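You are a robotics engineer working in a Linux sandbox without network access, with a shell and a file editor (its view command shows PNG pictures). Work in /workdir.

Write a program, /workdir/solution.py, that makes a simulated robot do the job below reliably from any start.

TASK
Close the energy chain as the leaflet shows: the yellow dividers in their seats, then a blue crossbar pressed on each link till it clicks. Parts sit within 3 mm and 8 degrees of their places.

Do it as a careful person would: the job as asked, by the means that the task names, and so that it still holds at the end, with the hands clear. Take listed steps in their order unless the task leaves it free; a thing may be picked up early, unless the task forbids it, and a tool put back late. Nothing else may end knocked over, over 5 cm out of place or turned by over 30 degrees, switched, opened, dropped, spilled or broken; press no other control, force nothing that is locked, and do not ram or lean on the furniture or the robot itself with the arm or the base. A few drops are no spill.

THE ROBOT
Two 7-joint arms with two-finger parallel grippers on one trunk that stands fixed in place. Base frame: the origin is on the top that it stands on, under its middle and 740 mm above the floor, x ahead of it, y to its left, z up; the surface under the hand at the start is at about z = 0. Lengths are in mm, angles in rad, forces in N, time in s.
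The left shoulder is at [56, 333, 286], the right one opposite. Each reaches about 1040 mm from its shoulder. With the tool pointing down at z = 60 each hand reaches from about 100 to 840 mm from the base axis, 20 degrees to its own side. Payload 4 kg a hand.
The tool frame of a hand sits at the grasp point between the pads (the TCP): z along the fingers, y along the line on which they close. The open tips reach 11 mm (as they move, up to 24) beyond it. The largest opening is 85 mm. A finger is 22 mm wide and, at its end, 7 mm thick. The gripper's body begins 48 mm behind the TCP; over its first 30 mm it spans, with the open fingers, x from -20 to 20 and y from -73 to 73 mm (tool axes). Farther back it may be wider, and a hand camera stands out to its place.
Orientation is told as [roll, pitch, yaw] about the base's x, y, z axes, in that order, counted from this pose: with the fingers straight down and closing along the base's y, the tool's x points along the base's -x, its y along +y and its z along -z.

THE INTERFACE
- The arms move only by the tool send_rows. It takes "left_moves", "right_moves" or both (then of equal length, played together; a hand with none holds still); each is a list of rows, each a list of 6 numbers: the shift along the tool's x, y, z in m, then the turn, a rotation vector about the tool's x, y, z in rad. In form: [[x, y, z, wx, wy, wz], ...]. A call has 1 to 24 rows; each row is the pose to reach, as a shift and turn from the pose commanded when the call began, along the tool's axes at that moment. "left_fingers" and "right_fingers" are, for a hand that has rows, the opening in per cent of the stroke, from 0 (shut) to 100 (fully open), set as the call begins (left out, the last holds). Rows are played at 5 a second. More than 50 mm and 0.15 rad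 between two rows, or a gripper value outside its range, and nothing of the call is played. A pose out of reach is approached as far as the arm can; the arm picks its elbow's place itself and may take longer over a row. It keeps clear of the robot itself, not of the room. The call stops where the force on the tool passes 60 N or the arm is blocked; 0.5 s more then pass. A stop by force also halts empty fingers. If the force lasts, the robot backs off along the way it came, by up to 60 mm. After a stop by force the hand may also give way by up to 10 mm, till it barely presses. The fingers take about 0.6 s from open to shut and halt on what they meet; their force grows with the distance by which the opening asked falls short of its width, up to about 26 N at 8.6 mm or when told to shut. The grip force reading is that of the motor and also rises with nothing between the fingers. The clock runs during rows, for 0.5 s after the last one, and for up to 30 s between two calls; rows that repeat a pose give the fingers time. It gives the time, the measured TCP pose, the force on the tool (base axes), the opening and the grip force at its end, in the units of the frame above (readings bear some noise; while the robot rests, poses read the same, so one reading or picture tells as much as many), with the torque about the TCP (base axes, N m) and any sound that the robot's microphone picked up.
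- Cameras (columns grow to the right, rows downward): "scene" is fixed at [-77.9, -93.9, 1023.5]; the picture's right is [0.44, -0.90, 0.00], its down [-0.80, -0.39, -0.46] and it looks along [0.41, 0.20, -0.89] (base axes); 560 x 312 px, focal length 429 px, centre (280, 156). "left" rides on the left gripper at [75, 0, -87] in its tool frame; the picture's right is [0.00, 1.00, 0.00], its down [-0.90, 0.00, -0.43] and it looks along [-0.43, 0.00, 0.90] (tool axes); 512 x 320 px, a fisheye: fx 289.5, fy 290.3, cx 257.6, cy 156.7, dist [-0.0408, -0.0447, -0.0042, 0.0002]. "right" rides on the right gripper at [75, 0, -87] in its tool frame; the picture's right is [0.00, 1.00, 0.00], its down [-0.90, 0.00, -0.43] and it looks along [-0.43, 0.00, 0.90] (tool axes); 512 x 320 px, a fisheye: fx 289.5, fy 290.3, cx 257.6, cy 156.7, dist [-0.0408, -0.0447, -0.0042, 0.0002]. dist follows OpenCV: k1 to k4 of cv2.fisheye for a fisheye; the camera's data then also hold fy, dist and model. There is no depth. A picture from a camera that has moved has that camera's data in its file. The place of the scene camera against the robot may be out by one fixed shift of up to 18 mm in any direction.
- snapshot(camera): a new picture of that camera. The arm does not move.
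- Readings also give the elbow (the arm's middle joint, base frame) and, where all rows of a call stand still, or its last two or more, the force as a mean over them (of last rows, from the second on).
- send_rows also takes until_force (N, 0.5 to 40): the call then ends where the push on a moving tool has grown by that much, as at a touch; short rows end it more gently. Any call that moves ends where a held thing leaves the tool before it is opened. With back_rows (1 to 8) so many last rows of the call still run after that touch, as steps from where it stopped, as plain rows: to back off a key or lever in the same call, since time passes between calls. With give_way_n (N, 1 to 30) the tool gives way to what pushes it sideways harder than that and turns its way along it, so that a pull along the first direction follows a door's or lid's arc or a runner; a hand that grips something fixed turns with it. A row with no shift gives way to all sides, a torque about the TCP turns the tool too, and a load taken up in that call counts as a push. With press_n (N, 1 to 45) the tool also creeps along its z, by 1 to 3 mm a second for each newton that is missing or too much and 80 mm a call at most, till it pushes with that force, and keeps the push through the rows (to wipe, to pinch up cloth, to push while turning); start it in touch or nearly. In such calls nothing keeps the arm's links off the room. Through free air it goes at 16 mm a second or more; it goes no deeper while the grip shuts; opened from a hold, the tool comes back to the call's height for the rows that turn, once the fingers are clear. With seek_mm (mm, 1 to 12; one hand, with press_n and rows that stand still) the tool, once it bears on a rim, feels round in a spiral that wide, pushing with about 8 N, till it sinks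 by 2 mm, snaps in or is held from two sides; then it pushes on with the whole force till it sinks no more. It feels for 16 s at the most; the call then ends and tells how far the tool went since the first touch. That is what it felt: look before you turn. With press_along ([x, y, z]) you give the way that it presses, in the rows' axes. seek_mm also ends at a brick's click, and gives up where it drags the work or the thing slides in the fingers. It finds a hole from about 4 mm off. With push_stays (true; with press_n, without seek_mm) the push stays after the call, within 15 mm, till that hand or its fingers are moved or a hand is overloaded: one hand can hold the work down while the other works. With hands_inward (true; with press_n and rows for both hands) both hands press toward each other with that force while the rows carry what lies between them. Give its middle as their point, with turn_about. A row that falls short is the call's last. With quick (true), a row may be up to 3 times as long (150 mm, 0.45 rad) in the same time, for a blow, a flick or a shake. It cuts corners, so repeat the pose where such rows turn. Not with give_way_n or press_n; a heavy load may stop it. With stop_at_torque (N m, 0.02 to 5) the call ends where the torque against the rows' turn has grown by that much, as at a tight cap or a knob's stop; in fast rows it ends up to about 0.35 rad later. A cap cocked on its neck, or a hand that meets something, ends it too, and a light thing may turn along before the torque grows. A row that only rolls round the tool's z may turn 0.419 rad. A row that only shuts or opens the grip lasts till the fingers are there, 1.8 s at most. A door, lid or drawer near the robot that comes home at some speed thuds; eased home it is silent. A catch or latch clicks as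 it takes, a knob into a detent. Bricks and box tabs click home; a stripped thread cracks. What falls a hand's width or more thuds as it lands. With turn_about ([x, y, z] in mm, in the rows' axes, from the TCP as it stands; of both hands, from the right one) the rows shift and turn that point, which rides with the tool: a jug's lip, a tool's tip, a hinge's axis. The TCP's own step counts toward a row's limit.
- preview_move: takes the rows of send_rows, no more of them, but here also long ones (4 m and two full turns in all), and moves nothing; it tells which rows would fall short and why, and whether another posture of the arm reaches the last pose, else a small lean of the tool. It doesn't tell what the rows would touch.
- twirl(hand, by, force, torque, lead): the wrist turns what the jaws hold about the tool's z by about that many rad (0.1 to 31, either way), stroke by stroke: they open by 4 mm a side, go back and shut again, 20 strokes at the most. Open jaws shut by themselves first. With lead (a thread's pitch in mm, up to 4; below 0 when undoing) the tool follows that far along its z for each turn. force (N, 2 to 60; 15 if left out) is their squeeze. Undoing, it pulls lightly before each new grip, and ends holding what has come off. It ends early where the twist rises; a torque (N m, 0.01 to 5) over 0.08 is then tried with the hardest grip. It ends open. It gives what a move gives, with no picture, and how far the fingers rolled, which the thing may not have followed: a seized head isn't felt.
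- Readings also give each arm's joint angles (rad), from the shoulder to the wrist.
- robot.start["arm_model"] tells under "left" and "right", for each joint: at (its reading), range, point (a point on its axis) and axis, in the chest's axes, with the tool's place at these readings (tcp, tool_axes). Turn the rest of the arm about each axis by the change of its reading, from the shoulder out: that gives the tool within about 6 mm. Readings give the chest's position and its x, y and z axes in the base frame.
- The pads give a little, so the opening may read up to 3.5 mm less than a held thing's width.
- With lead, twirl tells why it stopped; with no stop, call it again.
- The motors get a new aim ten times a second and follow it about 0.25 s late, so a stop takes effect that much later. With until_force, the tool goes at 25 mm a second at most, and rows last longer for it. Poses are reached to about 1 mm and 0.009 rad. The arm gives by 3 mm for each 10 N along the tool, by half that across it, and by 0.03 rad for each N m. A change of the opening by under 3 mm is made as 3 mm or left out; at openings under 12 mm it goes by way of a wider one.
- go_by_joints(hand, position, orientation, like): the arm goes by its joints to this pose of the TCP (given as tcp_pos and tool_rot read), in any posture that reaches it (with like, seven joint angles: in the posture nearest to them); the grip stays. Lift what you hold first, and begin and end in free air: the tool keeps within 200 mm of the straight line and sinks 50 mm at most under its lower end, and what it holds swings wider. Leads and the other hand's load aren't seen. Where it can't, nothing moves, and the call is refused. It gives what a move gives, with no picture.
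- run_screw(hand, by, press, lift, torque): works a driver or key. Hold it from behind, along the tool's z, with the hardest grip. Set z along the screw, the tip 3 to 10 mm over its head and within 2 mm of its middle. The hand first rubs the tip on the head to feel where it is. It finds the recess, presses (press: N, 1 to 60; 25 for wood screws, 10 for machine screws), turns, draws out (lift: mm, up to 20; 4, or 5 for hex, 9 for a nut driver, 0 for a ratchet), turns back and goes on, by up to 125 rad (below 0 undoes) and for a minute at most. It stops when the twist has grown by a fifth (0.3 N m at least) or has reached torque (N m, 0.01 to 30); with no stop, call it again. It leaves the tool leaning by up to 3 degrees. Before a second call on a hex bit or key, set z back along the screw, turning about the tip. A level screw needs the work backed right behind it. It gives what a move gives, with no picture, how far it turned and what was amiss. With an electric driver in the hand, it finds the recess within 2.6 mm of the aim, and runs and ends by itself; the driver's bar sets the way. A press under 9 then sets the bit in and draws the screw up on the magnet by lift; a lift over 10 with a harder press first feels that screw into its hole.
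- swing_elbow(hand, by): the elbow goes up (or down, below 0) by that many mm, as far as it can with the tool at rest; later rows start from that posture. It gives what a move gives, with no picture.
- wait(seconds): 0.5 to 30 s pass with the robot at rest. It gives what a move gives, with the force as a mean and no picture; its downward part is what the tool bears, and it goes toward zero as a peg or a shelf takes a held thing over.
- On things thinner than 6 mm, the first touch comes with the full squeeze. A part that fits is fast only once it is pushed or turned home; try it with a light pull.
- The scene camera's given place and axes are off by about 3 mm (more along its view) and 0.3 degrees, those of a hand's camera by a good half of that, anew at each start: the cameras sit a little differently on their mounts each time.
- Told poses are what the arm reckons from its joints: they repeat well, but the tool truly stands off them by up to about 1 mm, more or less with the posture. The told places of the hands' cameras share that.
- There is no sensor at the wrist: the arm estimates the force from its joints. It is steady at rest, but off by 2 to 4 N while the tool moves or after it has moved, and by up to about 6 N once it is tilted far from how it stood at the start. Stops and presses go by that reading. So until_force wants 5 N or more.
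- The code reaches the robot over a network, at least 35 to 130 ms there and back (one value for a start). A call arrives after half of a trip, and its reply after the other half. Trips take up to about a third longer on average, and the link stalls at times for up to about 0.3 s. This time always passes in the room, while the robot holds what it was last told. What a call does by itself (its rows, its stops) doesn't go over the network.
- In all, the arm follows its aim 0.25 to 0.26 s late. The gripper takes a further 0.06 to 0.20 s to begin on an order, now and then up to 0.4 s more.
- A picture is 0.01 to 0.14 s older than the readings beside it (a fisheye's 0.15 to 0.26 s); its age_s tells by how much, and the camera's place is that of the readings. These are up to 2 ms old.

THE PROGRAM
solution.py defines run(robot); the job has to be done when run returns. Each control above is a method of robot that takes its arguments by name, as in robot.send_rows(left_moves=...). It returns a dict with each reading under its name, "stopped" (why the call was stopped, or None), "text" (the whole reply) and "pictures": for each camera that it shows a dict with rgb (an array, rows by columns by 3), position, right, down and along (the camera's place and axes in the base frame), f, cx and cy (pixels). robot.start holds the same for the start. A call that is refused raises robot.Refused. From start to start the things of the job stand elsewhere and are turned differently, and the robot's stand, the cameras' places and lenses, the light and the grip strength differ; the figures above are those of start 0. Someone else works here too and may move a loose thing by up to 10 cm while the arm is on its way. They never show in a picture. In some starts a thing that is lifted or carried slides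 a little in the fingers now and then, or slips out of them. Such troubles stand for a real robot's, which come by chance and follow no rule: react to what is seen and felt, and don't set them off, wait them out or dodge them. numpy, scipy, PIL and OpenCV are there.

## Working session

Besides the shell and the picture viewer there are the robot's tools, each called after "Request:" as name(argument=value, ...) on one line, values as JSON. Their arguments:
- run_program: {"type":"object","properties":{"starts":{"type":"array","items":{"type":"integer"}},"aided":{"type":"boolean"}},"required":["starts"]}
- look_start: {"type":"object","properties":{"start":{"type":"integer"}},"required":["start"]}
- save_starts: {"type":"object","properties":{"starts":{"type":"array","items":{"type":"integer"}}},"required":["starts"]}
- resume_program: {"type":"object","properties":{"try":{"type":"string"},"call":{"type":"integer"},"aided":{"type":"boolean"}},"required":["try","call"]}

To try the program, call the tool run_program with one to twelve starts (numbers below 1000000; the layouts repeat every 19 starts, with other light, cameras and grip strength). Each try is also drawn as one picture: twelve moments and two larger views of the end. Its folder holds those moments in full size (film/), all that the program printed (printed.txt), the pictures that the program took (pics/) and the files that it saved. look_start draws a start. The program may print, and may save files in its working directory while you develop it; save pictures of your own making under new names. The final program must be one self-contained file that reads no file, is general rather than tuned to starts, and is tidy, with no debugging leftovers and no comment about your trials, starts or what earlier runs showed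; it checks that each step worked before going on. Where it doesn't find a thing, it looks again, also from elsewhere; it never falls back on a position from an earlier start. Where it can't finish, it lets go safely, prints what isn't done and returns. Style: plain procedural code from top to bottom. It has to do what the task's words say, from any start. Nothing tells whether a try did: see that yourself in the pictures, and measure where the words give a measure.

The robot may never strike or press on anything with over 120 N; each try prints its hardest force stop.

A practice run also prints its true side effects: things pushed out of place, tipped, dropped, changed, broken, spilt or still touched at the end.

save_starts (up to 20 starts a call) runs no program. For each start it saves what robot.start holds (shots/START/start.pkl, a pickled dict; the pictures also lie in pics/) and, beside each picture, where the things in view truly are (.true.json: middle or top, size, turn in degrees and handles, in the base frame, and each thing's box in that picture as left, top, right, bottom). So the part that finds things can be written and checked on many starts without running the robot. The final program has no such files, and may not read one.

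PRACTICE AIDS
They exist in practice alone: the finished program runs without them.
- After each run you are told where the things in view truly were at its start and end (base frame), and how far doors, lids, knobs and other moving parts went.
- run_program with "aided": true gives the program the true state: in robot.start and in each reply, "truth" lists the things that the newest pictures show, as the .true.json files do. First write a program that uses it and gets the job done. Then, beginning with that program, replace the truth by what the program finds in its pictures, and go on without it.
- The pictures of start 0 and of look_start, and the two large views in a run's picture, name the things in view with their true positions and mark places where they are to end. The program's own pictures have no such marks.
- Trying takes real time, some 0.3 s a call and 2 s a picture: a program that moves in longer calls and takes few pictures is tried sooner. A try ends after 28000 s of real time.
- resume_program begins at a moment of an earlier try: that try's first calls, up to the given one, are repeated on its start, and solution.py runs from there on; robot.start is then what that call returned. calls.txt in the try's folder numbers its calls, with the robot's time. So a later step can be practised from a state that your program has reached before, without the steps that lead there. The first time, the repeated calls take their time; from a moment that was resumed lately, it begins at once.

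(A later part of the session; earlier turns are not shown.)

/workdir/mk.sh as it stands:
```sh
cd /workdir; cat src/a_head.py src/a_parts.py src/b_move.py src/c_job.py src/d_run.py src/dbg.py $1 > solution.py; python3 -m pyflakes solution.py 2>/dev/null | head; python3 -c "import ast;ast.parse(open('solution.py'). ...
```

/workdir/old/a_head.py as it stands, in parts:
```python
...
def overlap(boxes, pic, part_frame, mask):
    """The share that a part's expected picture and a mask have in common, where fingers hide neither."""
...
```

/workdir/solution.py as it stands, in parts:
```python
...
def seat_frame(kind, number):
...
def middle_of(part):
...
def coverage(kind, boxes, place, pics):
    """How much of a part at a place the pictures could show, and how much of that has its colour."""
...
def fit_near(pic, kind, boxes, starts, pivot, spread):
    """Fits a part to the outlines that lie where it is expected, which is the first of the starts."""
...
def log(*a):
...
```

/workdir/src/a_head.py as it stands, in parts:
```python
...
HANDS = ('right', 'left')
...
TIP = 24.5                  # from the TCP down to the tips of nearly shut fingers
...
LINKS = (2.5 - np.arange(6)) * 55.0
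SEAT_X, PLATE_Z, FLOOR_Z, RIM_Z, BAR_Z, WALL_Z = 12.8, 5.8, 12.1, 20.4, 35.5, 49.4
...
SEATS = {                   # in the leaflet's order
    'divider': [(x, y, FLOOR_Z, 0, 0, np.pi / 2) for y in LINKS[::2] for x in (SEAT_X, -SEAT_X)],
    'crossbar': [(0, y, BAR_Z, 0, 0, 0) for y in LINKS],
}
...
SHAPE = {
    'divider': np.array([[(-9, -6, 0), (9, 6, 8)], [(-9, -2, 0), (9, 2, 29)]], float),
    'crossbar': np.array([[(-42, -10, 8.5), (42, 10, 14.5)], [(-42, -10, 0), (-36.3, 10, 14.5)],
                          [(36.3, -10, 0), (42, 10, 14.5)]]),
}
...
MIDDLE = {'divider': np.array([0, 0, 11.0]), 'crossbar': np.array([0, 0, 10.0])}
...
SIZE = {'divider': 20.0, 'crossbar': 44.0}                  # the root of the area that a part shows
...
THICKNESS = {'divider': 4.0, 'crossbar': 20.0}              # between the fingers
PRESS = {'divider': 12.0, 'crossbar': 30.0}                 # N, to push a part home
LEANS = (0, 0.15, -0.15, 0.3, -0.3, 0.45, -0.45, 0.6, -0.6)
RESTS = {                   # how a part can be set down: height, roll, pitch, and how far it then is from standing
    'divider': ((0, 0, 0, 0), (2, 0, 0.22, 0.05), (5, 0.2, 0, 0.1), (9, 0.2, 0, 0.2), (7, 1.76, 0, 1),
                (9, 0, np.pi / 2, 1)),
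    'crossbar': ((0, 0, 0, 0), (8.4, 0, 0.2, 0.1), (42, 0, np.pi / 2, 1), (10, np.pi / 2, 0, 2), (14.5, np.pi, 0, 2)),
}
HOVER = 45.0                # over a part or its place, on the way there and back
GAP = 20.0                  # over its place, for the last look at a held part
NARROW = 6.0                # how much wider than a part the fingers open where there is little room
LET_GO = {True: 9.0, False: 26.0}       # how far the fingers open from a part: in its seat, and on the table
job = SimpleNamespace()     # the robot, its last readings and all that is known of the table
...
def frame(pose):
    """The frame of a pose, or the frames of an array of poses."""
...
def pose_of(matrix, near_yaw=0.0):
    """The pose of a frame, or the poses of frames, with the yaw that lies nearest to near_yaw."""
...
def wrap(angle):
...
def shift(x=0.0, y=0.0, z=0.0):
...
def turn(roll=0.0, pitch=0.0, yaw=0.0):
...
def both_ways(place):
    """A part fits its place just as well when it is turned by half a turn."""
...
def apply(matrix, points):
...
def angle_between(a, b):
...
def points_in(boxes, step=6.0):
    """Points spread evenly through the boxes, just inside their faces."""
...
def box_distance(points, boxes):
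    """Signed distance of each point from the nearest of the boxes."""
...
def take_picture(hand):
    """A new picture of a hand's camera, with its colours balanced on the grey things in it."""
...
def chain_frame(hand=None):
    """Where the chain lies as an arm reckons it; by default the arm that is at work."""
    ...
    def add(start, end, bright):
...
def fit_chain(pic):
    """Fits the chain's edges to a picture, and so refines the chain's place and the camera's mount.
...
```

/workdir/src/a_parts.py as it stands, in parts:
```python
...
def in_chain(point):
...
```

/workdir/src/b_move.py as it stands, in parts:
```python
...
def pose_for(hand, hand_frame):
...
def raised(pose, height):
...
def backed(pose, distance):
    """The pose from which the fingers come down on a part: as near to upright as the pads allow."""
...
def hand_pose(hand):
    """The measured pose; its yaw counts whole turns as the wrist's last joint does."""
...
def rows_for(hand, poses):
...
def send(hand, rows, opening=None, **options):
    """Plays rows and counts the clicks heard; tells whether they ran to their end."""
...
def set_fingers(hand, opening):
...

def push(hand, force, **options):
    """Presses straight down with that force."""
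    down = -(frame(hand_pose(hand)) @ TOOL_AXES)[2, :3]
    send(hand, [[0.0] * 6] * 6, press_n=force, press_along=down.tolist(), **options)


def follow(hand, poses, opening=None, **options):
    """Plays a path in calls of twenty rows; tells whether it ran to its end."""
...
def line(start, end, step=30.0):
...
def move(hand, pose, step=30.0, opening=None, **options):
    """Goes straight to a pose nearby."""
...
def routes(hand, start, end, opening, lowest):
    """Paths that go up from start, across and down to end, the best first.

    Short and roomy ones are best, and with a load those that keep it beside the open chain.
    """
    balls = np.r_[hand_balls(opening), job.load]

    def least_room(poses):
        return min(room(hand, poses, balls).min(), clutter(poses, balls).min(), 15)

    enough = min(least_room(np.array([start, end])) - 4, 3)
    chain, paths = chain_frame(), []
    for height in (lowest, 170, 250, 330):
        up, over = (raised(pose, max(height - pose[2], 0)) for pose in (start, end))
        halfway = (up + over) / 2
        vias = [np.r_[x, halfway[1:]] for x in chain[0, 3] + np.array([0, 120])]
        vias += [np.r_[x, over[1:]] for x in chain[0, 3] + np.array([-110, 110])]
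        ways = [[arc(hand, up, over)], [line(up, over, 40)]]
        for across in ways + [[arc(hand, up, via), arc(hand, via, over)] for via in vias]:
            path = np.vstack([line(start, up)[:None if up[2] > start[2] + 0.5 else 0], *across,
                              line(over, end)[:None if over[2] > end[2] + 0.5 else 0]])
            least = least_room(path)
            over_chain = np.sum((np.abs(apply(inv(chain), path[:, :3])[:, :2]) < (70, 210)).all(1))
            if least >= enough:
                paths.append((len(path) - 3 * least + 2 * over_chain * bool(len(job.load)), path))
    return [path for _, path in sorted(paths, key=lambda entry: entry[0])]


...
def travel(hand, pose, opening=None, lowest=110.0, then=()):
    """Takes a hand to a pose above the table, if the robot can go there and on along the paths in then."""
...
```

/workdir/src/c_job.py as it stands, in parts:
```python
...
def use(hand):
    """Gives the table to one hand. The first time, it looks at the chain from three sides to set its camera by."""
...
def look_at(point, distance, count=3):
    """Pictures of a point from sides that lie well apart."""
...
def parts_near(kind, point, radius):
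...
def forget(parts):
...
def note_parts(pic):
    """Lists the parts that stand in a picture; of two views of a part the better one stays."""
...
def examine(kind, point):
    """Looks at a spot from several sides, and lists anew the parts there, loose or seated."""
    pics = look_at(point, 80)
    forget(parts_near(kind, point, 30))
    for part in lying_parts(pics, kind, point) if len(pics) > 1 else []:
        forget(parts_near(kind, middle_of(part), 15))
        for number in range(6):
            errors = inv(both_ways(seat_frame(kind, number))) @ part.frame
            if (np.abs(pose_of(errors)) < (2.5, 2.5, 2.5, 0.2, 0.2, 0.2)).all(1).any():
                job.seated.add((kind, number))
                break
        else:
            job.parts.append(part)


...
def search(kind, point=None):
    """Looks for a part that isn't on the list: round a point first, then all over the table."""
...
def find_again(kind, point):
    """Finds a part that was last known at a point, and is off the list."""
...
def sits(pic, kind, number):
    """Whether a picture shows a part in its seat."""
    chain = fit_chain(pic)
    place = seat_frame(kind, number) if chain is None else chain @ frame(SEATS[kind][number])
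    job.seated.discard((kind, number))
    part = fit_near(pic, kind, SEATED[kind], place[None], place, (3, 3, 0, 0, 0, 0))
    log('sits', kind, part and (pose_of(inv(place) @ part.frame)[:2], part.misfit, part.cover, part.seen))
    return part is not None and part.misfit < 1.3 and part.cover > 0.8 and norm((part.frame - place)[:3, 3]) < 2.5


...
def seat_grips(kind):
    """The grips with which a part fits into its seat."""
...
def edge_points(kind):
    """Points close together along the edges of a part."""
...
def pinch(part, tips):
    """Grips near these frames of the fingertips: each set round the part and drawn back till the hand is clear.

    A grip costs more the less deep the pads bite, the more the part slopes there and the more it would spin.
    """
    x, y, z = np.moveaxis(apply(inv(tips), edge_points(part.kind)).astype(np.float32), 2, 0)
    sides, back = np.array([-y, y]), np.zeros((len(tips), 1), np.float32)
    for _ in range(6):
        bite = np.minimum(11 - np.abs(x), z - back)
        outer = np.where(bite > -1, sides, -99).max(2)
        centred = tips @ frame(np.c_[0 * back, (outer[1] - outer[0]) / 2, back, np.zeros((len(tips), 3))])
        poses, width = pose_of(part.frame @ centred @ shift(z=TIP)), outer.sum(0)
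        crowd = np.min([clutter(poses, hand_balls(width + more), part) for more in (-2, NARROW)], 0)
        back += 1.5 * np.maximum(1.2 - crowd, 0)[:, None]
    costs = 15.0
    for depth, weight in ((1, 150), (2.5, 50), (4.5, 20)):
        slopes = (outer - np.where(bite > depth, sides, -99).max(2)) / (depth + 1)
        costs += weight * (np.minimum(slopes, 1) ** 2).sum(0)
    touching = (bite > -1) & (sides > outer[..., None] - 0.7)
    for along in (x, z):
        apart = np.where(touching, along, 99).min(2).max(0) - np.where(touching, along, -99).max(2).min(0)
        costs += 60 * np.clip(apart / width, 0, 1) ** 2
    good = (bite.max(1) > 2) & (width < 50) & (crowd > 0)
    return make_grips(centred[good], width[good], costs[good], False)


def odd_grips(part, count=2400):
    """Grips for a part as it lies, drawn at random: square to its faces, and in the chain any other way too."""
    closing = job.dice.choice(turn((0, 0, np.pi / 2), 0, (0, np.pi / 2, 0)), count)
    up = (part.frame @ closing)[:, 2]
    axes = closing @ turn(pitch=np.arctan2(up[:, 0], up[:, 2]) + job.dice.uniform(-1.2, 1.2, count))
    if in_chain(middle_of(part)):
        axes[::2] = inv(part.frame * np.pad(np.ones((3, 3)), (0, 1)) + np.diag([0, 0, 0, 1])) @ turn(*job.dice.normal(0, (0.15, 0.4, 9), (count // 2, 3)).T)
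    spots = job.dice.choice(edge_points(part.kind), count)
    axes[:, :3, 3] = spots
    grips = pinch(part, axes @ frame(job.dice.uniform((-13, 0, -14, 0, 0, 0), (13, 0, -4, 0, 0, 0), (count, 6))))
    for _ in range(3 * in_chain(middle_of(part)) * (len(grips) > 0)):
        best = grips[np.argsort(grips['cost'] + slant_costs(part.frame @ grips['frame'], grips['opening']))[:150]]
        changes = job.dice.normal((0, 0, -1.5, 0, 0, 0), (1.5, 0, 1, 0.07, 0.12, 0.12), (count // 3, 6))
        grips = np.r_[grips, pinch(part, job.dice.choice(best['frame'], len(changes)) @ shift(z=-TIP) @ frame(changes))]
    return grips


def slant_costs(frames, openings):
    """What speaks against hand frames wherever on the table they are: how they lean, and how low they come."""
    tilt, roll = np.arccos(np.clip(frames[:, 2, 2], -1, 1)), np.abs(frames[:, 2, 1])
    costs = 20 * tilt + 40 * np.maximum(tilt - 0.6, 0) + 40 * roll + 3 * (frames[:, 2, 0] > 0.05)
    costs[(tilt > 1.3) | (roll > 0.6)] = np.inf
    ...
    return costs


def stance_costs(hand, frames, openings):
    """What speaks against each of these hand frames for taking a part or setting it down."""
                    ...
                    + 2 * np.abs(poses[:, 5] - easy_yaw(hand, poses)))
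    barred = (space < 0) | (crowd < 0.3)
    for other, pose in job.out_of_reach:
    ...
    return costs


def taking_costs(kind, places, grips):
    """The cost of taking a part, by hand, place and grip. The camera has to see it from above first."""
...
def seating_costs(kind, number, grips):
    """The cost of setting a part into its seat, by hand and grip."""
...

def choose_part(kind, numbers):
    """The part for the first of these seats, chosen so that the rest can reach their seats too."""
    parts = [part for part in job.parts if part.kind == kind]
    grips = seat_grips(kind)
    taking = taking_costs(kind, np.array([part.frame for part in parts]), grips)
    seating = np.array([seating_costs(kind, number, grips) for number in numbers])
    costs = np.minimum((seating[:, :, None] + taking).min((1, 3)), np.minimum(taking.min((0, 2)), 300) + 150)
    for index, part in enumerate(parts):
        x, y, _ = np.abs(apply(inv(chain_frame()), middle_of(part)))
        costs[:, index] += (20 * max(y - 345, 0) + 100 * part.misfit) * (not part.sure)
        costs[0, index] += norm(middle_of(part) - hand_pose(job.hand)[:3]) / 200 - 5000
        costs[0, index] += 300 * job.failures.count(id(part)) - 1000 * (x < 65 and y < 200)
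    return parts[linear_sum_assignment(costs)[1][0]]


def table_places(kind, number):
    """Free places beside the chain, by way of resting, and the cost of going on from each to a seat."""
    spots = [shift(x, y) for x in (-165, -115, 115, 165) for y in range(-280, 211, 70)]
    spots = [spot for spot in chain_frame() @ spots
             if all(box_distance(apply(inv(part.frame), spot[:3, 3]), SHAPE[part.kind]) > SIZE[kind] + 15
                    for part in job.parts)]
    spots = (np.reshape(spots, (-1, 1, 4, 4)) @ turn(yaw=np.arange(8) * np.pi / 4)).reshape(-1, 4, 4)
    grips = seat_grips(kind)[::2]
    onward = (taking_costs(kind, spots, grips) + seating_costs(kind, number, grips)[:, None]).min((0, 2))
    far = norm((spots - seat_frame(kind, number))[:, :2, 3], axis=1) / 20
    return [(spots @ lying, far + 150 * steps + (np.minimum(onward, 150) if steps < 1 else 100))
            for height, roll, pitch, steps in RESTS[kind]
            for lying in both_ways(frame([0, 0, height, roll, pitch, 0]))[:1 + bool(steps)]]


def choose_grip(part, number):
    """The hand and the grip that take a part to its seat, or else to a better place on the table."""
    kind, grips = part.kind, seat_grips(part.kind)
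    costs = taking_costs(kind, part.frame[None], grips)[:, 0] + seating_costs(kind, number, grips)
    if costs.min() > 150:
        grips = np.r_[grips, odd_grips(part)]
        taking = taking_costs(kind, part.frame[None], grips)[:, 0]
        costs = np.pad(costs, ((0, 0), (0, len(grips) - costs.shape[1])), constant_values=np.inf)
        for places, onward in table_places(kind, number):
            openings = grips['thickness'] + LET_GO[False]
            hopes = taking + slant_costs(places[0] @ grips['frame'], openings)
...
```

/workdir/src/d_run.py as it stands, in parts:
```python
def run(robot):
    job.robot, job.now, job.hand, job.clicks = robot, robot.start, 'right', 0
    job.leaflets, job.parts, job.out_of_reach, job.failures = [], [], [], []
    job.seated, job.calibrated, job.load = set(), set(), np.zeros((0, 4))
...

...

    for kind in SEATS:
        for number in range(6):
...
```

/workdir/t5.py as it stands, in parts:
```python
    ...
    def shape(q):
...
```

View /workdir/v/a.png

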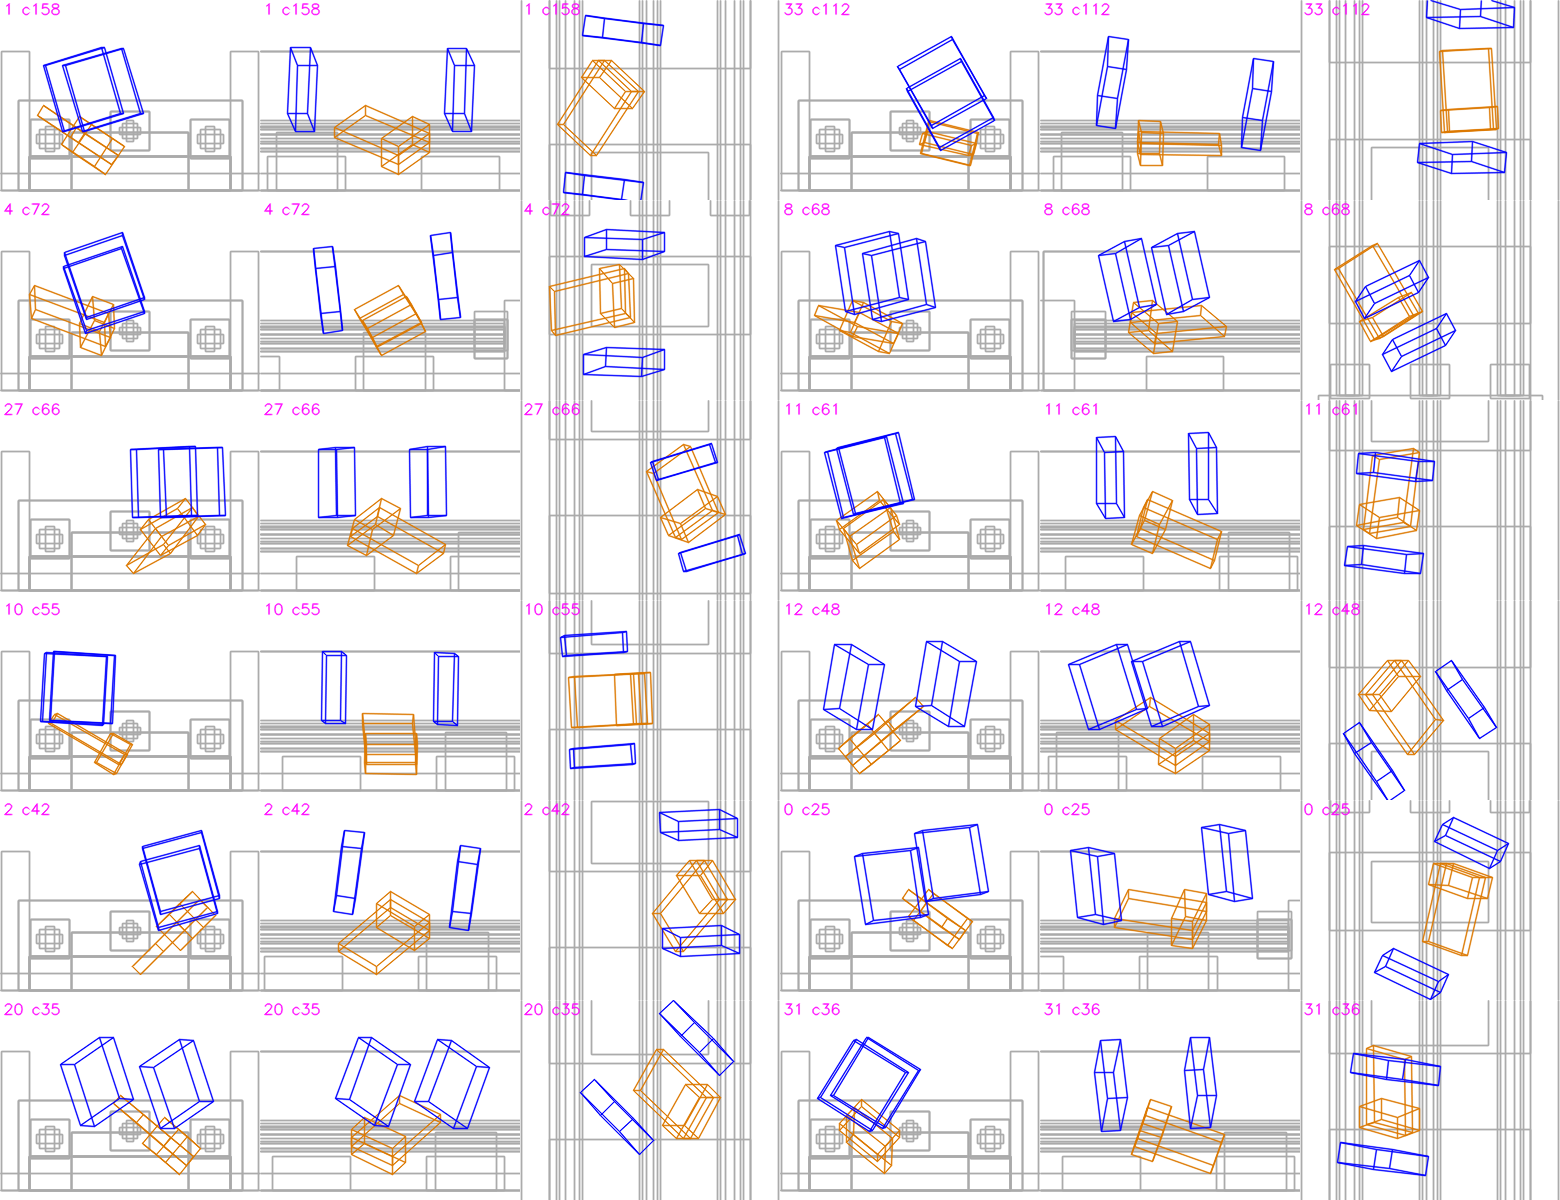

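```bash
cd /workdir && python3 - <<'E'
def sub(f,a,b):
    s=open(f).read(); assert s.count(a)==1,(f,a,s.count(a)); open(f,'w').write(s.replace(a,b))
f='src/c_job.py'
sub(f,'''    costs = 15.0
''','''    costs = 15 + 40 * np.arccos(np.minimum(np.abs(tips[:, :3, 1]).max(1), 1))
''')
sub(f,'''    A grip costs more the less deep the pads bite, the more the part slopes there and the more it would spin.
''','''    A grip costs more the more it is askew, the less deep the pads bite and the more the part would spin in it.
''')
s=open(f).read()
a=s.index('def odd_grips'); b=s.index('def slant_costs')
s=s[:a]+'''def odd_grips(part, count=2400):
    """Grips for a part as it lies, drawn at random: square to its faces, and in the chain any other way too."""
    cramped = in_chain(middle_of(part))
    closing = job.dice.choice(turn((0, 0, np.pi / 2), 0, (0, np.pi / 2, 0)), count)
    up = (part.frame @ closing)[:, 2]
    tips = closing @ turn(pitch=np.arctan2(up[:, 0], up[:, 2]) + job.dice.uniform(-1.2, 1.2, count))
    if cramped:
        tips[::2] = inv(part.frame) @ turn(*job.dice.normal(0, (0.15, 0.4, 9), (count // 2, 3)).T)
    tips[:, :3, 3] = job.dice.choice(edge_points(part.kind), count)
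    grips = pinch(part, tips @ frame(job.dice.uniform((-13, 0, -14, 0, 0, 0), (13, 0, -4, 0, 0, 0), (count, 6))))
    for _ in range(3 if cramped and len(grips) else 0):
        best = grips[np.argsort(grips['cost'] + slant_costs(part.frame @ grips['frame'], grips['opening']))[:150]]
        changes = job.dice.normal((0, 0, -1.5, 0, 0, 0), (1.5, 0, 1, 0.07, 0.12, 0.12), (count // 3, 6))
        grips = np.r_[grips, pinch(part, job.dice.choice(best['frame'], len(changes)) @ shift(z=-TIP) @ frame(changes))]
    return grips


'''+s[b:]
s=s.replace("barred = (space < 0) | (crowd < 0.3)","barred = (space < 0) | (crowd < 0)")
a=s.index('def choose_part'); 
s=s[:a]+'''def choose_part(kind, numbers):
    """The part for the first of these seats, chosen so that the rest can reach their seats too."""
    parts = [part for part in job.parts if part.kind == kind]
    grips = seat_grips(kind)
    taking = taking_costs(kind, np.array([part.frame for part in parts]), grips)
    seating = np.array([seating_costs(kind, number, grips) for number in numbers])
    costs = np.minimum((seating[:, :, None] + taking).min((1, 3)), np.minimum(taking.min((0, 2)), 300) + 150)
    for index, part in enumerate(parts):
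        y = abs(apply(inv(chain_frame()), middle_of(part))[1])
        costs[:, index] += (20 * max(y - 345, 0) + 100 * part.misfit) * (not part.sure)
        costs[0, index] += norm(middle_of(part) - hand_pose(job.hand)[:3]) / 200 - 5000
    return parts[linear_sum_assignment(costs)[1][0]]


def table_places(part, number):
    """Free places beside the chain, by way of resting, and the cost of going on from each to a seat."""
    kind = part.kind
    spots = [shift(x, y) for x in (-165, -115, 115, 165) for y in range(-280, 211, 70)]
    spots = [spot for spot in chain_frame() @ spots
             if all(box_distance(apply(inv(other.frame), spot[:3, 3]), SHAPE[other.kind]) > SIZE[kind] + 15
                    for other in job.parts)]
    spots = (np.reshape(spots, (-1, 1, 4, 4)) @ turn(yaw=np.arange(8) * np.pi / 4)).reshape(-1, 4, 4)
    grips = seat_grips(kind)[::2]
    onward = (taking_costs(kind, spots, grips) + seating_costs(kind, number, grips)[:, None]).min((0, 2))
    far = norm((spots - part.frame)[:, :2, 3], axis=1) / 30 + norm((spots - seat_frame(kind, number))[:, :2, 3], axis=1) / 30
    as_it_is = shift(*-middle_of(part)[:2], 1 - apply(part.frame, edge_points(kind))[:, 2].min()) @ part.frame
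    rests = [(as_it_is, 2.5)] + [(lying, steps) for height, roll, pitch, steps in RESTS[kind]
                                 for lying in both_ways(frame([0, 0, height, roll, pitch, 0]))[:1 + bool(steps)]]
    weight = 0.15 if in_chain(middle_of(part)) else 1
    return [(spots @ lying, far + weight * (150 * steps + (np.minimum(onward, 150) if steps < 1 else 100)))
            for lying, steps in rests]


def choose_grip(part, number):
    """The hand and the grip that take a part to its seat, or else to a better place on the table."""
    kind, grips = part.kind, seat_grips(part.kind)
    costs = taking_costs(kind, part.frame[None], grips)[:, 0] + seating_costs(kind, number, grips)
    if in_chain(middle_of(part)):
        costs[:], grips['seats'] = np.inf, False
    if costs.min() > 150:
        grips = np.r_[grips, odd_grips(part)]
        taking = taking_costs(kind, part.frame[None], grips)[:, 0]
        costs = np.pad(costs, ((0, 0), (0, len(grips) - costs.shape[1])), constant_values=np.inf)
        for places, onward in table_places(part, number):
            openings = grips['thickness'] + LET_GO[False]
            hopes = taking + slant_costs(places[0] @ grips['frame'], openings)
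            for row, hand in enumerate(HANDS):
                for index in np.argsort(hopes[row])[:24:4]:
                    if np.isfinite(hopes[row, index]):
                        setting = stance_costs(hand, places @ grips['frame'][index], openings[index])
                        costs[row, index] = min(costs[row, index], 60 + taking[row, index] + (setting + onward).min())
    costs[HANDS.index(job.hand)] -= 10
    row, index = np.unravel_index(costs.argmin(), costs.shape)
    log('grip', kind, pose_of(part.frame), HANDS[row], pose_of(part.frame @ grips['frame'][index])[2:], np.arccos(min(1, np.abs(grips['frame'][index][:3, 1]).max())), grips[index][['thickness', 'opening', 'cost']], costs.min())
    return (HANDS[row], grips[index]) if np.isfinite(costs.min()) else (None, None)


# ---------------------------------------------------------------- handling the parts

def holding(grip):
    width = job.now[job.hand + '_gripper_width']
    return width > 1.2 and (abs(width - grip['thickness']) < 3 or not grip['seats'])


def go_over(pose, opening=None):
    """Brings the hand above a pose to which it can then go down; notes the pose if it can't."""
    hand, over = job.hand, backed(pose, HOVER)
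    if norm(over[:2] - hand_pose(hand)[:2]) < 15 and np.abs(over - hand_pose(hand))[3:].sum() < 0.3:
        return move(hand, over, opening=opening)
    if travel(hand, over, opening, then=[line(over, pose)]):
        return True
    job.out_of_reach.append((hand, pose))
    return False


def look_again(part):
    """Puts a part's place right by a view from where the hand stands. Tells whether it is still there."""
    kind, middle, pic = part.kind, middle_of(part), take_picture(job.hand)
    forget([part])
    if part.sure:
        seen, cover = coverage(kind, SHAPE[kind], part.frame, [pic])
        find = fit_near(pic, kind, SHAPE[kind], part.frame, shift(*middle), (1, 1, 0, 0, 0, 0.02))
        finds = [find] if find is not None and find.misfit < 0.7 and find.cover > 0.8 else []
        finds += [part] if seen < 0.5 or cover > 0.75 else []
    else:
        finds = [find for find in note_parts(pic) if find.kind == kind and norm(middle_of(find) - middle) < 19]
    log('close look', kind, part.sure, [(pose_of(f.frame) - pose_of(part.frame), f.misfit, f.cover, f.seen) for f in finds])
    if finds:
        forget(parts_near(kind, middle_of(finds[0]), 12))
        part.frame = min(both_ways(finds[0].frame), key=lambda place: angle_between(place, part.frame))
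        part.misfit, part.doubt = finds[0].misfit, finds[0].doubt
        job.parts.append(part)
    return bool(finds)


def take(part, grip):
    """Looks at a part from close by, grips it and lifts it. Gives its frame in the hand, or None."""
    hand, kind = job.hand, part.kind
    pose = pose_for(hand, part.frame @ grip['frame'])
    for _ in range(3):
        if not go_over(pose, grip['opening']):
            return None
        if not look_again(part):
            find_again(kind, middle_of(part))
            return None
        aimed, pose = pose, pose_for(hand, part.frame @ grip['frame'])
        if np.isinf(stance_costs(hand, frame(pose[None]), grip['opening'], -1)[0]):
            job.out_of_reach.append((hand, aimed))
            return None
        if norm(pose[:2] - aimed[:2]) < 6 and abs(wrap(pose[5] - aimed[5])) < 0.25:
            break
    move(hand, backed(pose, 25))
    move(hand, pose, 8, until_force=8)
    miss = pose_of(inv(frame(hand_pose(hand))) @ frame(pose))
    forget([part])
    if norm(miss[:3]) < 3:
        set_fingers(hand, 0)
        log('closed', job.now[hand + '_gripper_width'], miss[:3])
        if holding(grip) and (not in_chain(pose[:3]) or move(hand, backed(pose, 20), 5, until_force=15)):
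            move(hand, backed(pose, HOVER), 15)
            if holding(grip):
                return frame(miss * (1, 0, 1, 0, 1, 0)) @ inv(grip['frame'])
    log('MISSED', miss[:3], job.now[hand + '_gripper_width'], hand_pose(hand)[2] - pose[2])
    job.out_of_reach.append((hand, pose))
    set_fingers(hand, grip['opening'])
    move(hand, backed(pose, HOVER))
    find_again(kind, middle_of(part))
    return None


def see_in_hand(pic, kind, held):
    """A part's frame in the hand, put right for how it has slid between the pads."""
    tips = pic.hand_frame @ shift(z=-TIP)
    part = fit_near(pic, kind, SHAPE[kind], pic.hand_frame @ held, tips, (1, 0.3, 1, 0, 0.02, 0))
    log('in hand', kind, part and (pose_of(inv(tips) @ part.frame @ inv(held) @ shift(z=-TIP)), part.misfit, part.cover, part.seen))
    return held if part is None or part.misfit > 0.6 or part.cover < 0.8 else inv(pic.hand_frame) @ part.frame


def set_down(kind, grip, held, place, into_seat):
    """Carries a held part over a place, looks, and lowers it by touch. Tells whether it stands there."""
    hand, on_chain = job.hand, inv(chain_frame()) @ place
    first = pose = pose_for(hand, place @ inv(held))
    if not go_over(pose):
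        return False
    for attempt in range(3):
        move(hand, backed(pose, GAP), 15)
        if not holding(grip):
            return False
        pic = take_picture(hand)
        chain = fit_chain(pic) if into_seat else None
        held[:] = see_in_hand(pic, kind, held)
        pose = pose_for(hand, (chain_frame() if chain is None else chain) @ on_chain @ inv(held))
        if np.isinf(stance_costs(hand, frame(pose[None]), grip['thickness'], -1.5)[0]):
            break
        move(hand, backed(pose, GAP - 4), 15)
        move(hand, backed(pose, -3), 3, until_force=8)
        log('short', hand_pose(hand)[2] - pose[2], hand_pose(hand)[:2] - pose[:2])
        if into_seat and hand_pose(hand)[2] - pose[2] > 2 and holding(grip):
            push(hand, 14, seek_mm=3 + attempt)
            log('SEEK short', hand_pose(hand)[2] - pose[2], hand_pose(hand)[:2] - pose[:2])
        if hand_pose(hand)[2] - pose[2] < 3.5 or not into_seat:
            return holding(grip)
    job.out_of_reach += [(hand, first), (hand, pose)]
    move(hand, backed(first, HOVER), 15)
    return False


def carry(part, grip, held, number):
    """Sets a held part into its seat, or else on the table. Gives the place, and whether it is the seat."""
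    kind = part.kind
    points = apply(held, points_in(SHAPE[kind], 12))
    job.load = np.c_[points, np.ones(len(points))]
    for into_seat in (True, False)[not grip['seats']:]:
        options = [(both_ways(seat_frame(kind, number)), np.zeros(2))] if into_seat else table_places(part, number)
        places, onward = (np.concatenate(column) for column in zip(*options))
        for _ in range(2 if into_seat else 10):
            costs = stance_costs(job.hand, places @ inv(held), grip['thickness'] + LET_GO[into_seat]) + onward
            if np.isinf(costs.min()) or not holding(grip):
                break
            log('place', into_seat, pose_of(places[costs.argmin()]), costs.min())
            if set_down(kind, grip, held, places[costs.argmin()], into_seat):
                return places[costs.argmin()], into_seat
        if not holding(grip):
            return None, False
    back = pose_for(job.hand, part.frame @ inv(held))
    travel(job.hand, backed(back, HOVER))
    move(job.hand, raised(hand_pose(job.hand), back[2] - hand_pose(job.hand)[2]), 6, until_force=8)
    return None, False


def bring(part, hand, grip, number):
    """Moves a part on toward its seat, and sees where it has come to rest."""
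    kind = part.kind
    use(hand)
    held = take(part, grip)
    if held is None:
        return
    place, in_seat = carry(part, grip, held, number)
    job.load = np.zeros((0, 4))
    pose, width = hand_pose(hand), job.now[hand + '_gripper_width']
    log('LOST' if not holding(grip) else 'release', kind, pose, width)
    set_fingers(hand, width + (NARROW if place is None else LET_GO[in_seat]))
    move(hand, backed(pose, max(min(HOVER, 130 - pose[2]), 0)), 15)
    if in_seat and sits(take_picture(hand), kind, number):
        job.seated.add((kind, number))
    elif place is not None:
        find_again(kind, apply(place, MIDDLE[kind]))
    else:
        search(kind, apply(frame(pose), (0, 0, -TIP)))


def poise(spots):
    """Brings the shut fingertips just over one of these frames. Gives the pose in which they touch it, or None."""
    frames = np.array([spot @ turn(pitch=lean) @ shift(11 * np.sign(-lean), 0, TIP) for spot in spots for lean in LEANS])
    for _ in range(6):
        costs = np.array([stance_costs(hand, shift(z=4) @ frames, 0) + 100 * (hand != job.hand) for hand in HANDS])
        costs += [10 * angle_between(option, frame(hand_pose(job.hand))) for option in frames]
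        row, index = np.unravel_index(costs.argmin(), costs.shape)
        if np.isinf(costs.min()):
            break
        use(HANDS[row])
        pose = pose_for(job.hand, frames[index])
        if go_over(raised(pose, 4), 0):
            move(job.hand, raised(pose, 8))
            return pose
    return None


def drag(part):
    """Draws a part that can't be gripped a little way along under the fingertips. Tells whether they reached it."""
    points = apply(part.frame, edge_points(part.kind))
    top = points[points[:, 2] > points[:, 2].max() - 1.5].mean(0)
    pose = poise(shift(*top) @ turn(yaw=pose_of(chain_frame())[5] + np.arange(8) * np.pi / 4))
    if pose is None:
        return False
    ways = apply(turn(yaw=pose_of(chain_frame())[5] + np.arange(8) * np.pi / 4), [[22, 0, 0]])[:, 0]
    shifts = frame(np.c_[ways, 0 * ways])
    costs = (np.minimum(stance_costs(job.hand, shifts @ frame(raised(pose, 4)), 0), 500)
             + 3 * overlap(SHAPE[part.kind], shifts @ part.frame) + job.dice.uniform(0, 15, len(ways)))
    log('drag', pose, ways[costs.argmin()], costs.min())
    push(job.hand, 5)
    start = hand_pose(job.hand)
    push(job.hand, 5, rows_for(job.hand, line(start, start + np.r_[ways[costs.argmin()], 0, 0, 0], 2)))
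    move(job.hand, raised(hand_pose(job.hand), HOVER))
    forget([part])
    find_again(part.kind, middle_of(part))
    return True


def advance(part, number):
    """Takes a part one step nearer to a seat. Tells whether a hand could get at it."""
    hand, grip = choose_grip(part, number)
    if hand is None or grip['cost'] > job.dice.uniform(100, 400):
        if drag(part):
            return True
    if hand is not None:
        bring(part, hand, grip, number)
    return hand is not None


def press_home(number):
    """Presses on a seated crossbar with the shut fingertips till it clicks, or finds it again if it isn't down."""
    seat = seat_frame('crossbar', number)
    for x, force in PRESSES:
        pose = poise(both_ways(seat @ shift(x, 0, SHAPE['crossbar'][..., 2].max())))
        if pose is None:
            continue
        push(job.hand, force)
        proud = hand_pose(job.hand)[2] - pose[2]
        log('pressed', proud, job.clicks)
        move(job.hand, raised(pose, HOVER))
        if abs(proud) > 2.5 and not job.clicks:
            job.seated.discard(('crossbar', number))
            find_again('crossbar', apply(seat, MIDDLE['crossbar']))
            return
        if job.clicks:
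            break
    job.pressed[number], job.clicks = job.clicks > 0, 0


def check_dividers():
    """Looks at the dividers that no crossbar covers yet, and finds again each that isn't in its seat."""
    job.disturbed = False
    for link in (0, 2, 4):
        if ('crossbar', link) not in job.seated:
            pics = look_at(apply(chain_frame(), (0, LINKS[link], RIM_Z)), 90, 2)
            for number in (link, link + 1):
                if all([sits(pic, 'divider', number) for pic in pics]):
                    job.seated.add(('divider', number))
                else:
                    find_again('divider', apply(seat_frame('divider', number), MIDDLE['divider']))
    job.disturbed = False


def open_seats(kind):
    return [number for number in range(6) if (kind, number) not in job.seated]


def next_step():
    """Does what is due next. Tells whether there is reason to go on."""
    strays = [part for part in job.parts if in_chain(middle_of(part))]
    unpressed = [number for number in range(6) if ('crossbar', number) in job.seated and number not in job.pressed]
    kind = 'divider' if open_seats('divider') else 'crossbar'
    if strays and advance(strays[0], (open_seats(strays[0].kind) + [0])[0]):
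        return True
    if kind == 'crossbar' and job.disturbed:
        check_dividers()
    elif kind == 'crossbar' and unpressed:
        press_home(unpressed[0])
    elif not open_seats(kind):
        return False
    elif any(part.kind == kind for part in job.parts):
        part = choose_part(kind, open_seats(kind))
        if not advance(part, open_seats(kind)[0]):
            forget([part])
    else:
        return search(kind)
    return True
'''
s=s.replace('def stance_costs(hand, frames, openings):','def stance_costs(hand, frames, openings, least=0.0):').replace('(crowd < 0)','(crowd < least)')
s=s.replace('''    pics = look_at(point, 80)
''','''    job.disturbed |= in_chain(point)
    pics = look_at(point, 80)
''')
s=s.replace("SEATED[kind], place[None], place,","SEATED[kind], place, place,")
open(f,'w').write(s)
sub('src/a_head.py',"PRESS = {'divider': 12.0, 'crossbar': 30.0}                 # N, to push a part home","PRESSES = ((0, 30), (0, 40), (30, 30), (-30, 30))           # where along a crossbar to press, and how hard (N)")
f='src/b_move.py'
sub(f,'''def push(hand, force, **options):
    """Presses straight down with that force."""''','''def push(hand, force, rows=None, **options):
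    """Presses straight down with that force, on the spot or along rows."""''')
sub(f,"send(hand, [[0.0] * 6] * 6, press_n","send(hand, rows or [[0.0] * 6] * 6, press_n")
sub(f,'''        vias += [np.r_[x, over[1:]] for x in chain[0, 3] + np.array([-110, 110])]
''','''        vias += [np.r_[x, over[1:]] for x in chain[0, 3] + np.array([-110, 110])]
        vias += [np.r_[over[:3], up[3:]], np.r_[up[:3], over[3:]]]
''')
f='src/d_run.py'
s=open(f).read()
a=s.index('    for kind in SEATS:')
s=s[:a]+'''    for _ in range(90):
        if not next_step():
            break
    move(job.hand, raised(hand_pose(job.hand), 80))
    print('open', open_seats('divider'), open_seats('crossbar'), job.pressed)
'''
s=s.replace("job.out_of_reach, job.failures = [], [], [], []","job.out_of_reach = [], [], []\n    job.pressed, job.disturbed = {}, True")
open(f,'w').write(s)
E
cat > src/t_cycle.py <<'E'


# ---- practice harness: drops one kind of part into the chain again and again
import os as _os
CYCLES, KIND, SEAT_FIRST, STAND = 10, 'divider', 2, False
_next_step = next_step
_state = SimpleNamespace(n=0, rng=None, steps=0)
_set_down = set_down
def set_down(kind, grip, held, place, into_seat):
    rng = _state.rng = _state.rng or np.random.default_rng(int(abs(job.beliefs['right'][0]) * 1e6) % 100000)
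    if kind == KIND and 6 - len(open_seats(kind)) >= SEAT_FIRST and (into_seat or not STAND and not _state.stray):
        for _ in range(20):
            spot = apply(chain_frame(), (rng.uniform(-30, 30), rng.uniform(-160, 160), rng.uniform(100, 120)))
            pose = pose_for(job.hand, frame([*spot, rng.uniform(-.1, .1), rng.uniform(-.3, .3), rng.uniform(-3.14, 3.14)]))
            if travel(job.hand, pose):
                a = rng.uniform(0, 6.28)
                _state.n += 1
                log('DROP', _state.n, kind, apply(inv(chain_frame()), spot))
                follow(job.hand, line(pose, pose + (20 * np.cos(a), 20 * np.sin(a), 0, 0, 0, 0), 8), grip['thickness'] + 25)
                set_fingers(job.hand, 0)
                return False
    return _set_down(kind, grip, held, place, into_seat)
_advance = advance
def advance(part, number):
    _state.stray = in_chain(middle_of(part))
    if _state.n >= CYCLES and not _state.stray:
        raise SystemExit
    return _advance(part, number)
_run2 = run
def run(robot):
    try:
        _run2(robot)
    except SystemExit:
        pass
E
sh mk.sh src/t_cycle.py; grep -n "PRESS\b\|failures" solution.py
```

```text
(no output)
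```

Request:
run_program(starts=[0,1])

```text
start 0: the program ran to its end; ended at 1768 s after 1107 calls; force stops 0; side effects: none; picture: runs/014_start0/film.png
truly, at the start (base frame, mm): chain divider middle [458.0, 351.0, 15.0], turned -22.0 degrees; chain divider middle [294.0, -155.0, 15.0], turned -103.0 degrees; chain divider middle [198.0, 303.0, 15.0], turned 158.0 degrees; chain divider middle [564.0, -154.0, 15.0], turned 70.0 degrees; chain divider middle [224.0, 376.0, 15.0], turned -116.0 degrees; chain divider middle [512.0, -143.0, 15.0], turned -134.0 degrees; crossbar middle [119.0, 212.0, 8.0], turned -68.0 degrees; crossbar middle [445.0, 204.0, 8.0], turned -78.0 degrees; crossbar middle [420.0, 32.0, 8.0], turned -159.0 degrees; crossbar middle [149.0, 58.0, 8.0], turned -90.0 degrees; crossbar middle [167.0, 117.0, 8.0], turned 60.0 degrees; crossbar middle [421.0, -104.0, 8.0], turned -17.0 degrees; cone dish middle [375.0, 526.0, 11.0], turned -90.0 degrees; energy chain leaflet middle [629.0, 105.0, 133.0], turned -90.0 degrees; cone dish middle [510.0, 526.0, 11.0], turned -90.0 degrees; tension spring middle [380.0, -255.0, 12.0], turned -90.0 degrees
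truly, at the end (base frame, mm): chain divider middle [475.0, 34.0, 15.0], turned -132.0 degrees; chain divider middle [485.0, 116.0, 5.0], turned -47.0 degrees; chain divider middle [323.0, 243.0, 28.0], turned -90.0 degrees; chain divider middle [564.0, -154.0, 15.0], turned 70.0 degrees; chain divider middle [297.0, 243.0, 28.0], turned -90.0 degrees; chain divider middle [512.0, -143.0, 15.0], turned -134.0 degrees; crossbar middle [119.0, 212.0, 8.0], turned -68.0 degrees; crossbar middle [445.0, 204.0, 8.0], turned -78.0 degrees; crossbar middle [420.0, 32.0, 8.0], turned -159.0 degrees; crossbar middle [149.0, 58.0, 8.0], turned -90.0 degrees; crossbar middle [167.0, 117.0, 8.0], turned 60.0 degrees; crossbar middle [421.0, -104.0, 8.0], turned -17.0 degrees; energy chain leaflet middle [629.0, 105.0, 133.0], turned -90.0 degrees; tension spring middle [435.0, -255.0, 12.0], turned -90.0 degrees; tension spring middle [380.0, -255.0, 12.0], turned -90.0 degrees; steel tension disc middle [403.0, -409.0, 38.0], turned -90.0 degrees

start 1: the program ran to its end; ended at 1865 s after 1123 calls; force stops 0; side effects: none; picture: runs/014_start1/film.png
truly, at the start (base frame, mm): chain divider middle [166.0, 166.0, 15.0], turned 108.0 degrees; chain divider middle [211.0, 211.0, 15.0], turned -158.0 degrees; chain divider middle [401.0, 311.0, 15.0], turned 166.0 degrees; chain divider middle [391.0, -160.0, 15.0], turned -86.0 degrees; chain divider middle [210.0, 284.0, 15.0], turned 121.0 degrees; chain divider middle [316.0, -94.0, 15.0], turned -36.0 degrees; crossbar middle [451.0, 211.0, 8.0], turned -128.0 degrees; crossbar middle [392.0, 447.0, 8.0], turned 149.0 degrees; crossbar middle [463.0, 336.0, 8.0], turned -151.0 degrees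; crossbar middle [456.0, 108.0, 8.0], turned -26.0 degrees; crossbar middle [497.0, -86.0, 8.0], turned -120.0 degrees; crossbar middle [127.0, 80.0, 8.0], turned -53.0 degrees; tension spring middle [435.0, -205.0, 12.0], turned -90.0 degrees; energy chain leaflet middle [614.0, 181.0, 133.0], turned -87.0 degrees; tension spring middle [380.0, -205.0, 12.0], turned -90.0 degrees; tension spring middle [435.0, -260.0, 12.0], turned -90.0 degrees
truly, at the end (base frame, mm): chain divider middle [324.0, 208.0, 21.0], turned 110.0 degrees; chain divider middle [323.0, 293.0, 28.0], turned -91.0 degrees; chain divider middle [428.0, 14.0, 15.0], turned -45.0 degrees; chain divider middle [391.0, -160.0, 15.0], turned -86.0 degrees; chain divider middle [424.0, 154.0, 5.0], turned 141.0 degrees; chain divider middle [316.0, -94.0, 15.0], turned -36.0 degrees; crossbar middle [451.0, 211.0, 8.0], turned -128.0 degrees; crossbar middle [392.0, 447.0, 8.0], turned 149.0 degrees; crossbar middle [463.0, 336.0, 8.0], turned -151.0 degrees; crossbar middle [456.0, 108.0, 8.0], turned -26.0 degrees; crossbar middle [497.0, -86.0, 8.0], turned -120.0 degrees; crossbar middle [127.0, 80.0, 8.0], turned -53.0 degrees; tension spring middle [435.0, -205.0, 12.0], turned -90.0 degrees; tension spring middle [380.0, -205.0, 12.0], turned -90.0 degrees; spacer bush middle [310.0, -205.0, 8.0], turned -90.0 degrees; tension spring middle [435.0, -260.0, 12.0], turned -90.0 degrees
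```

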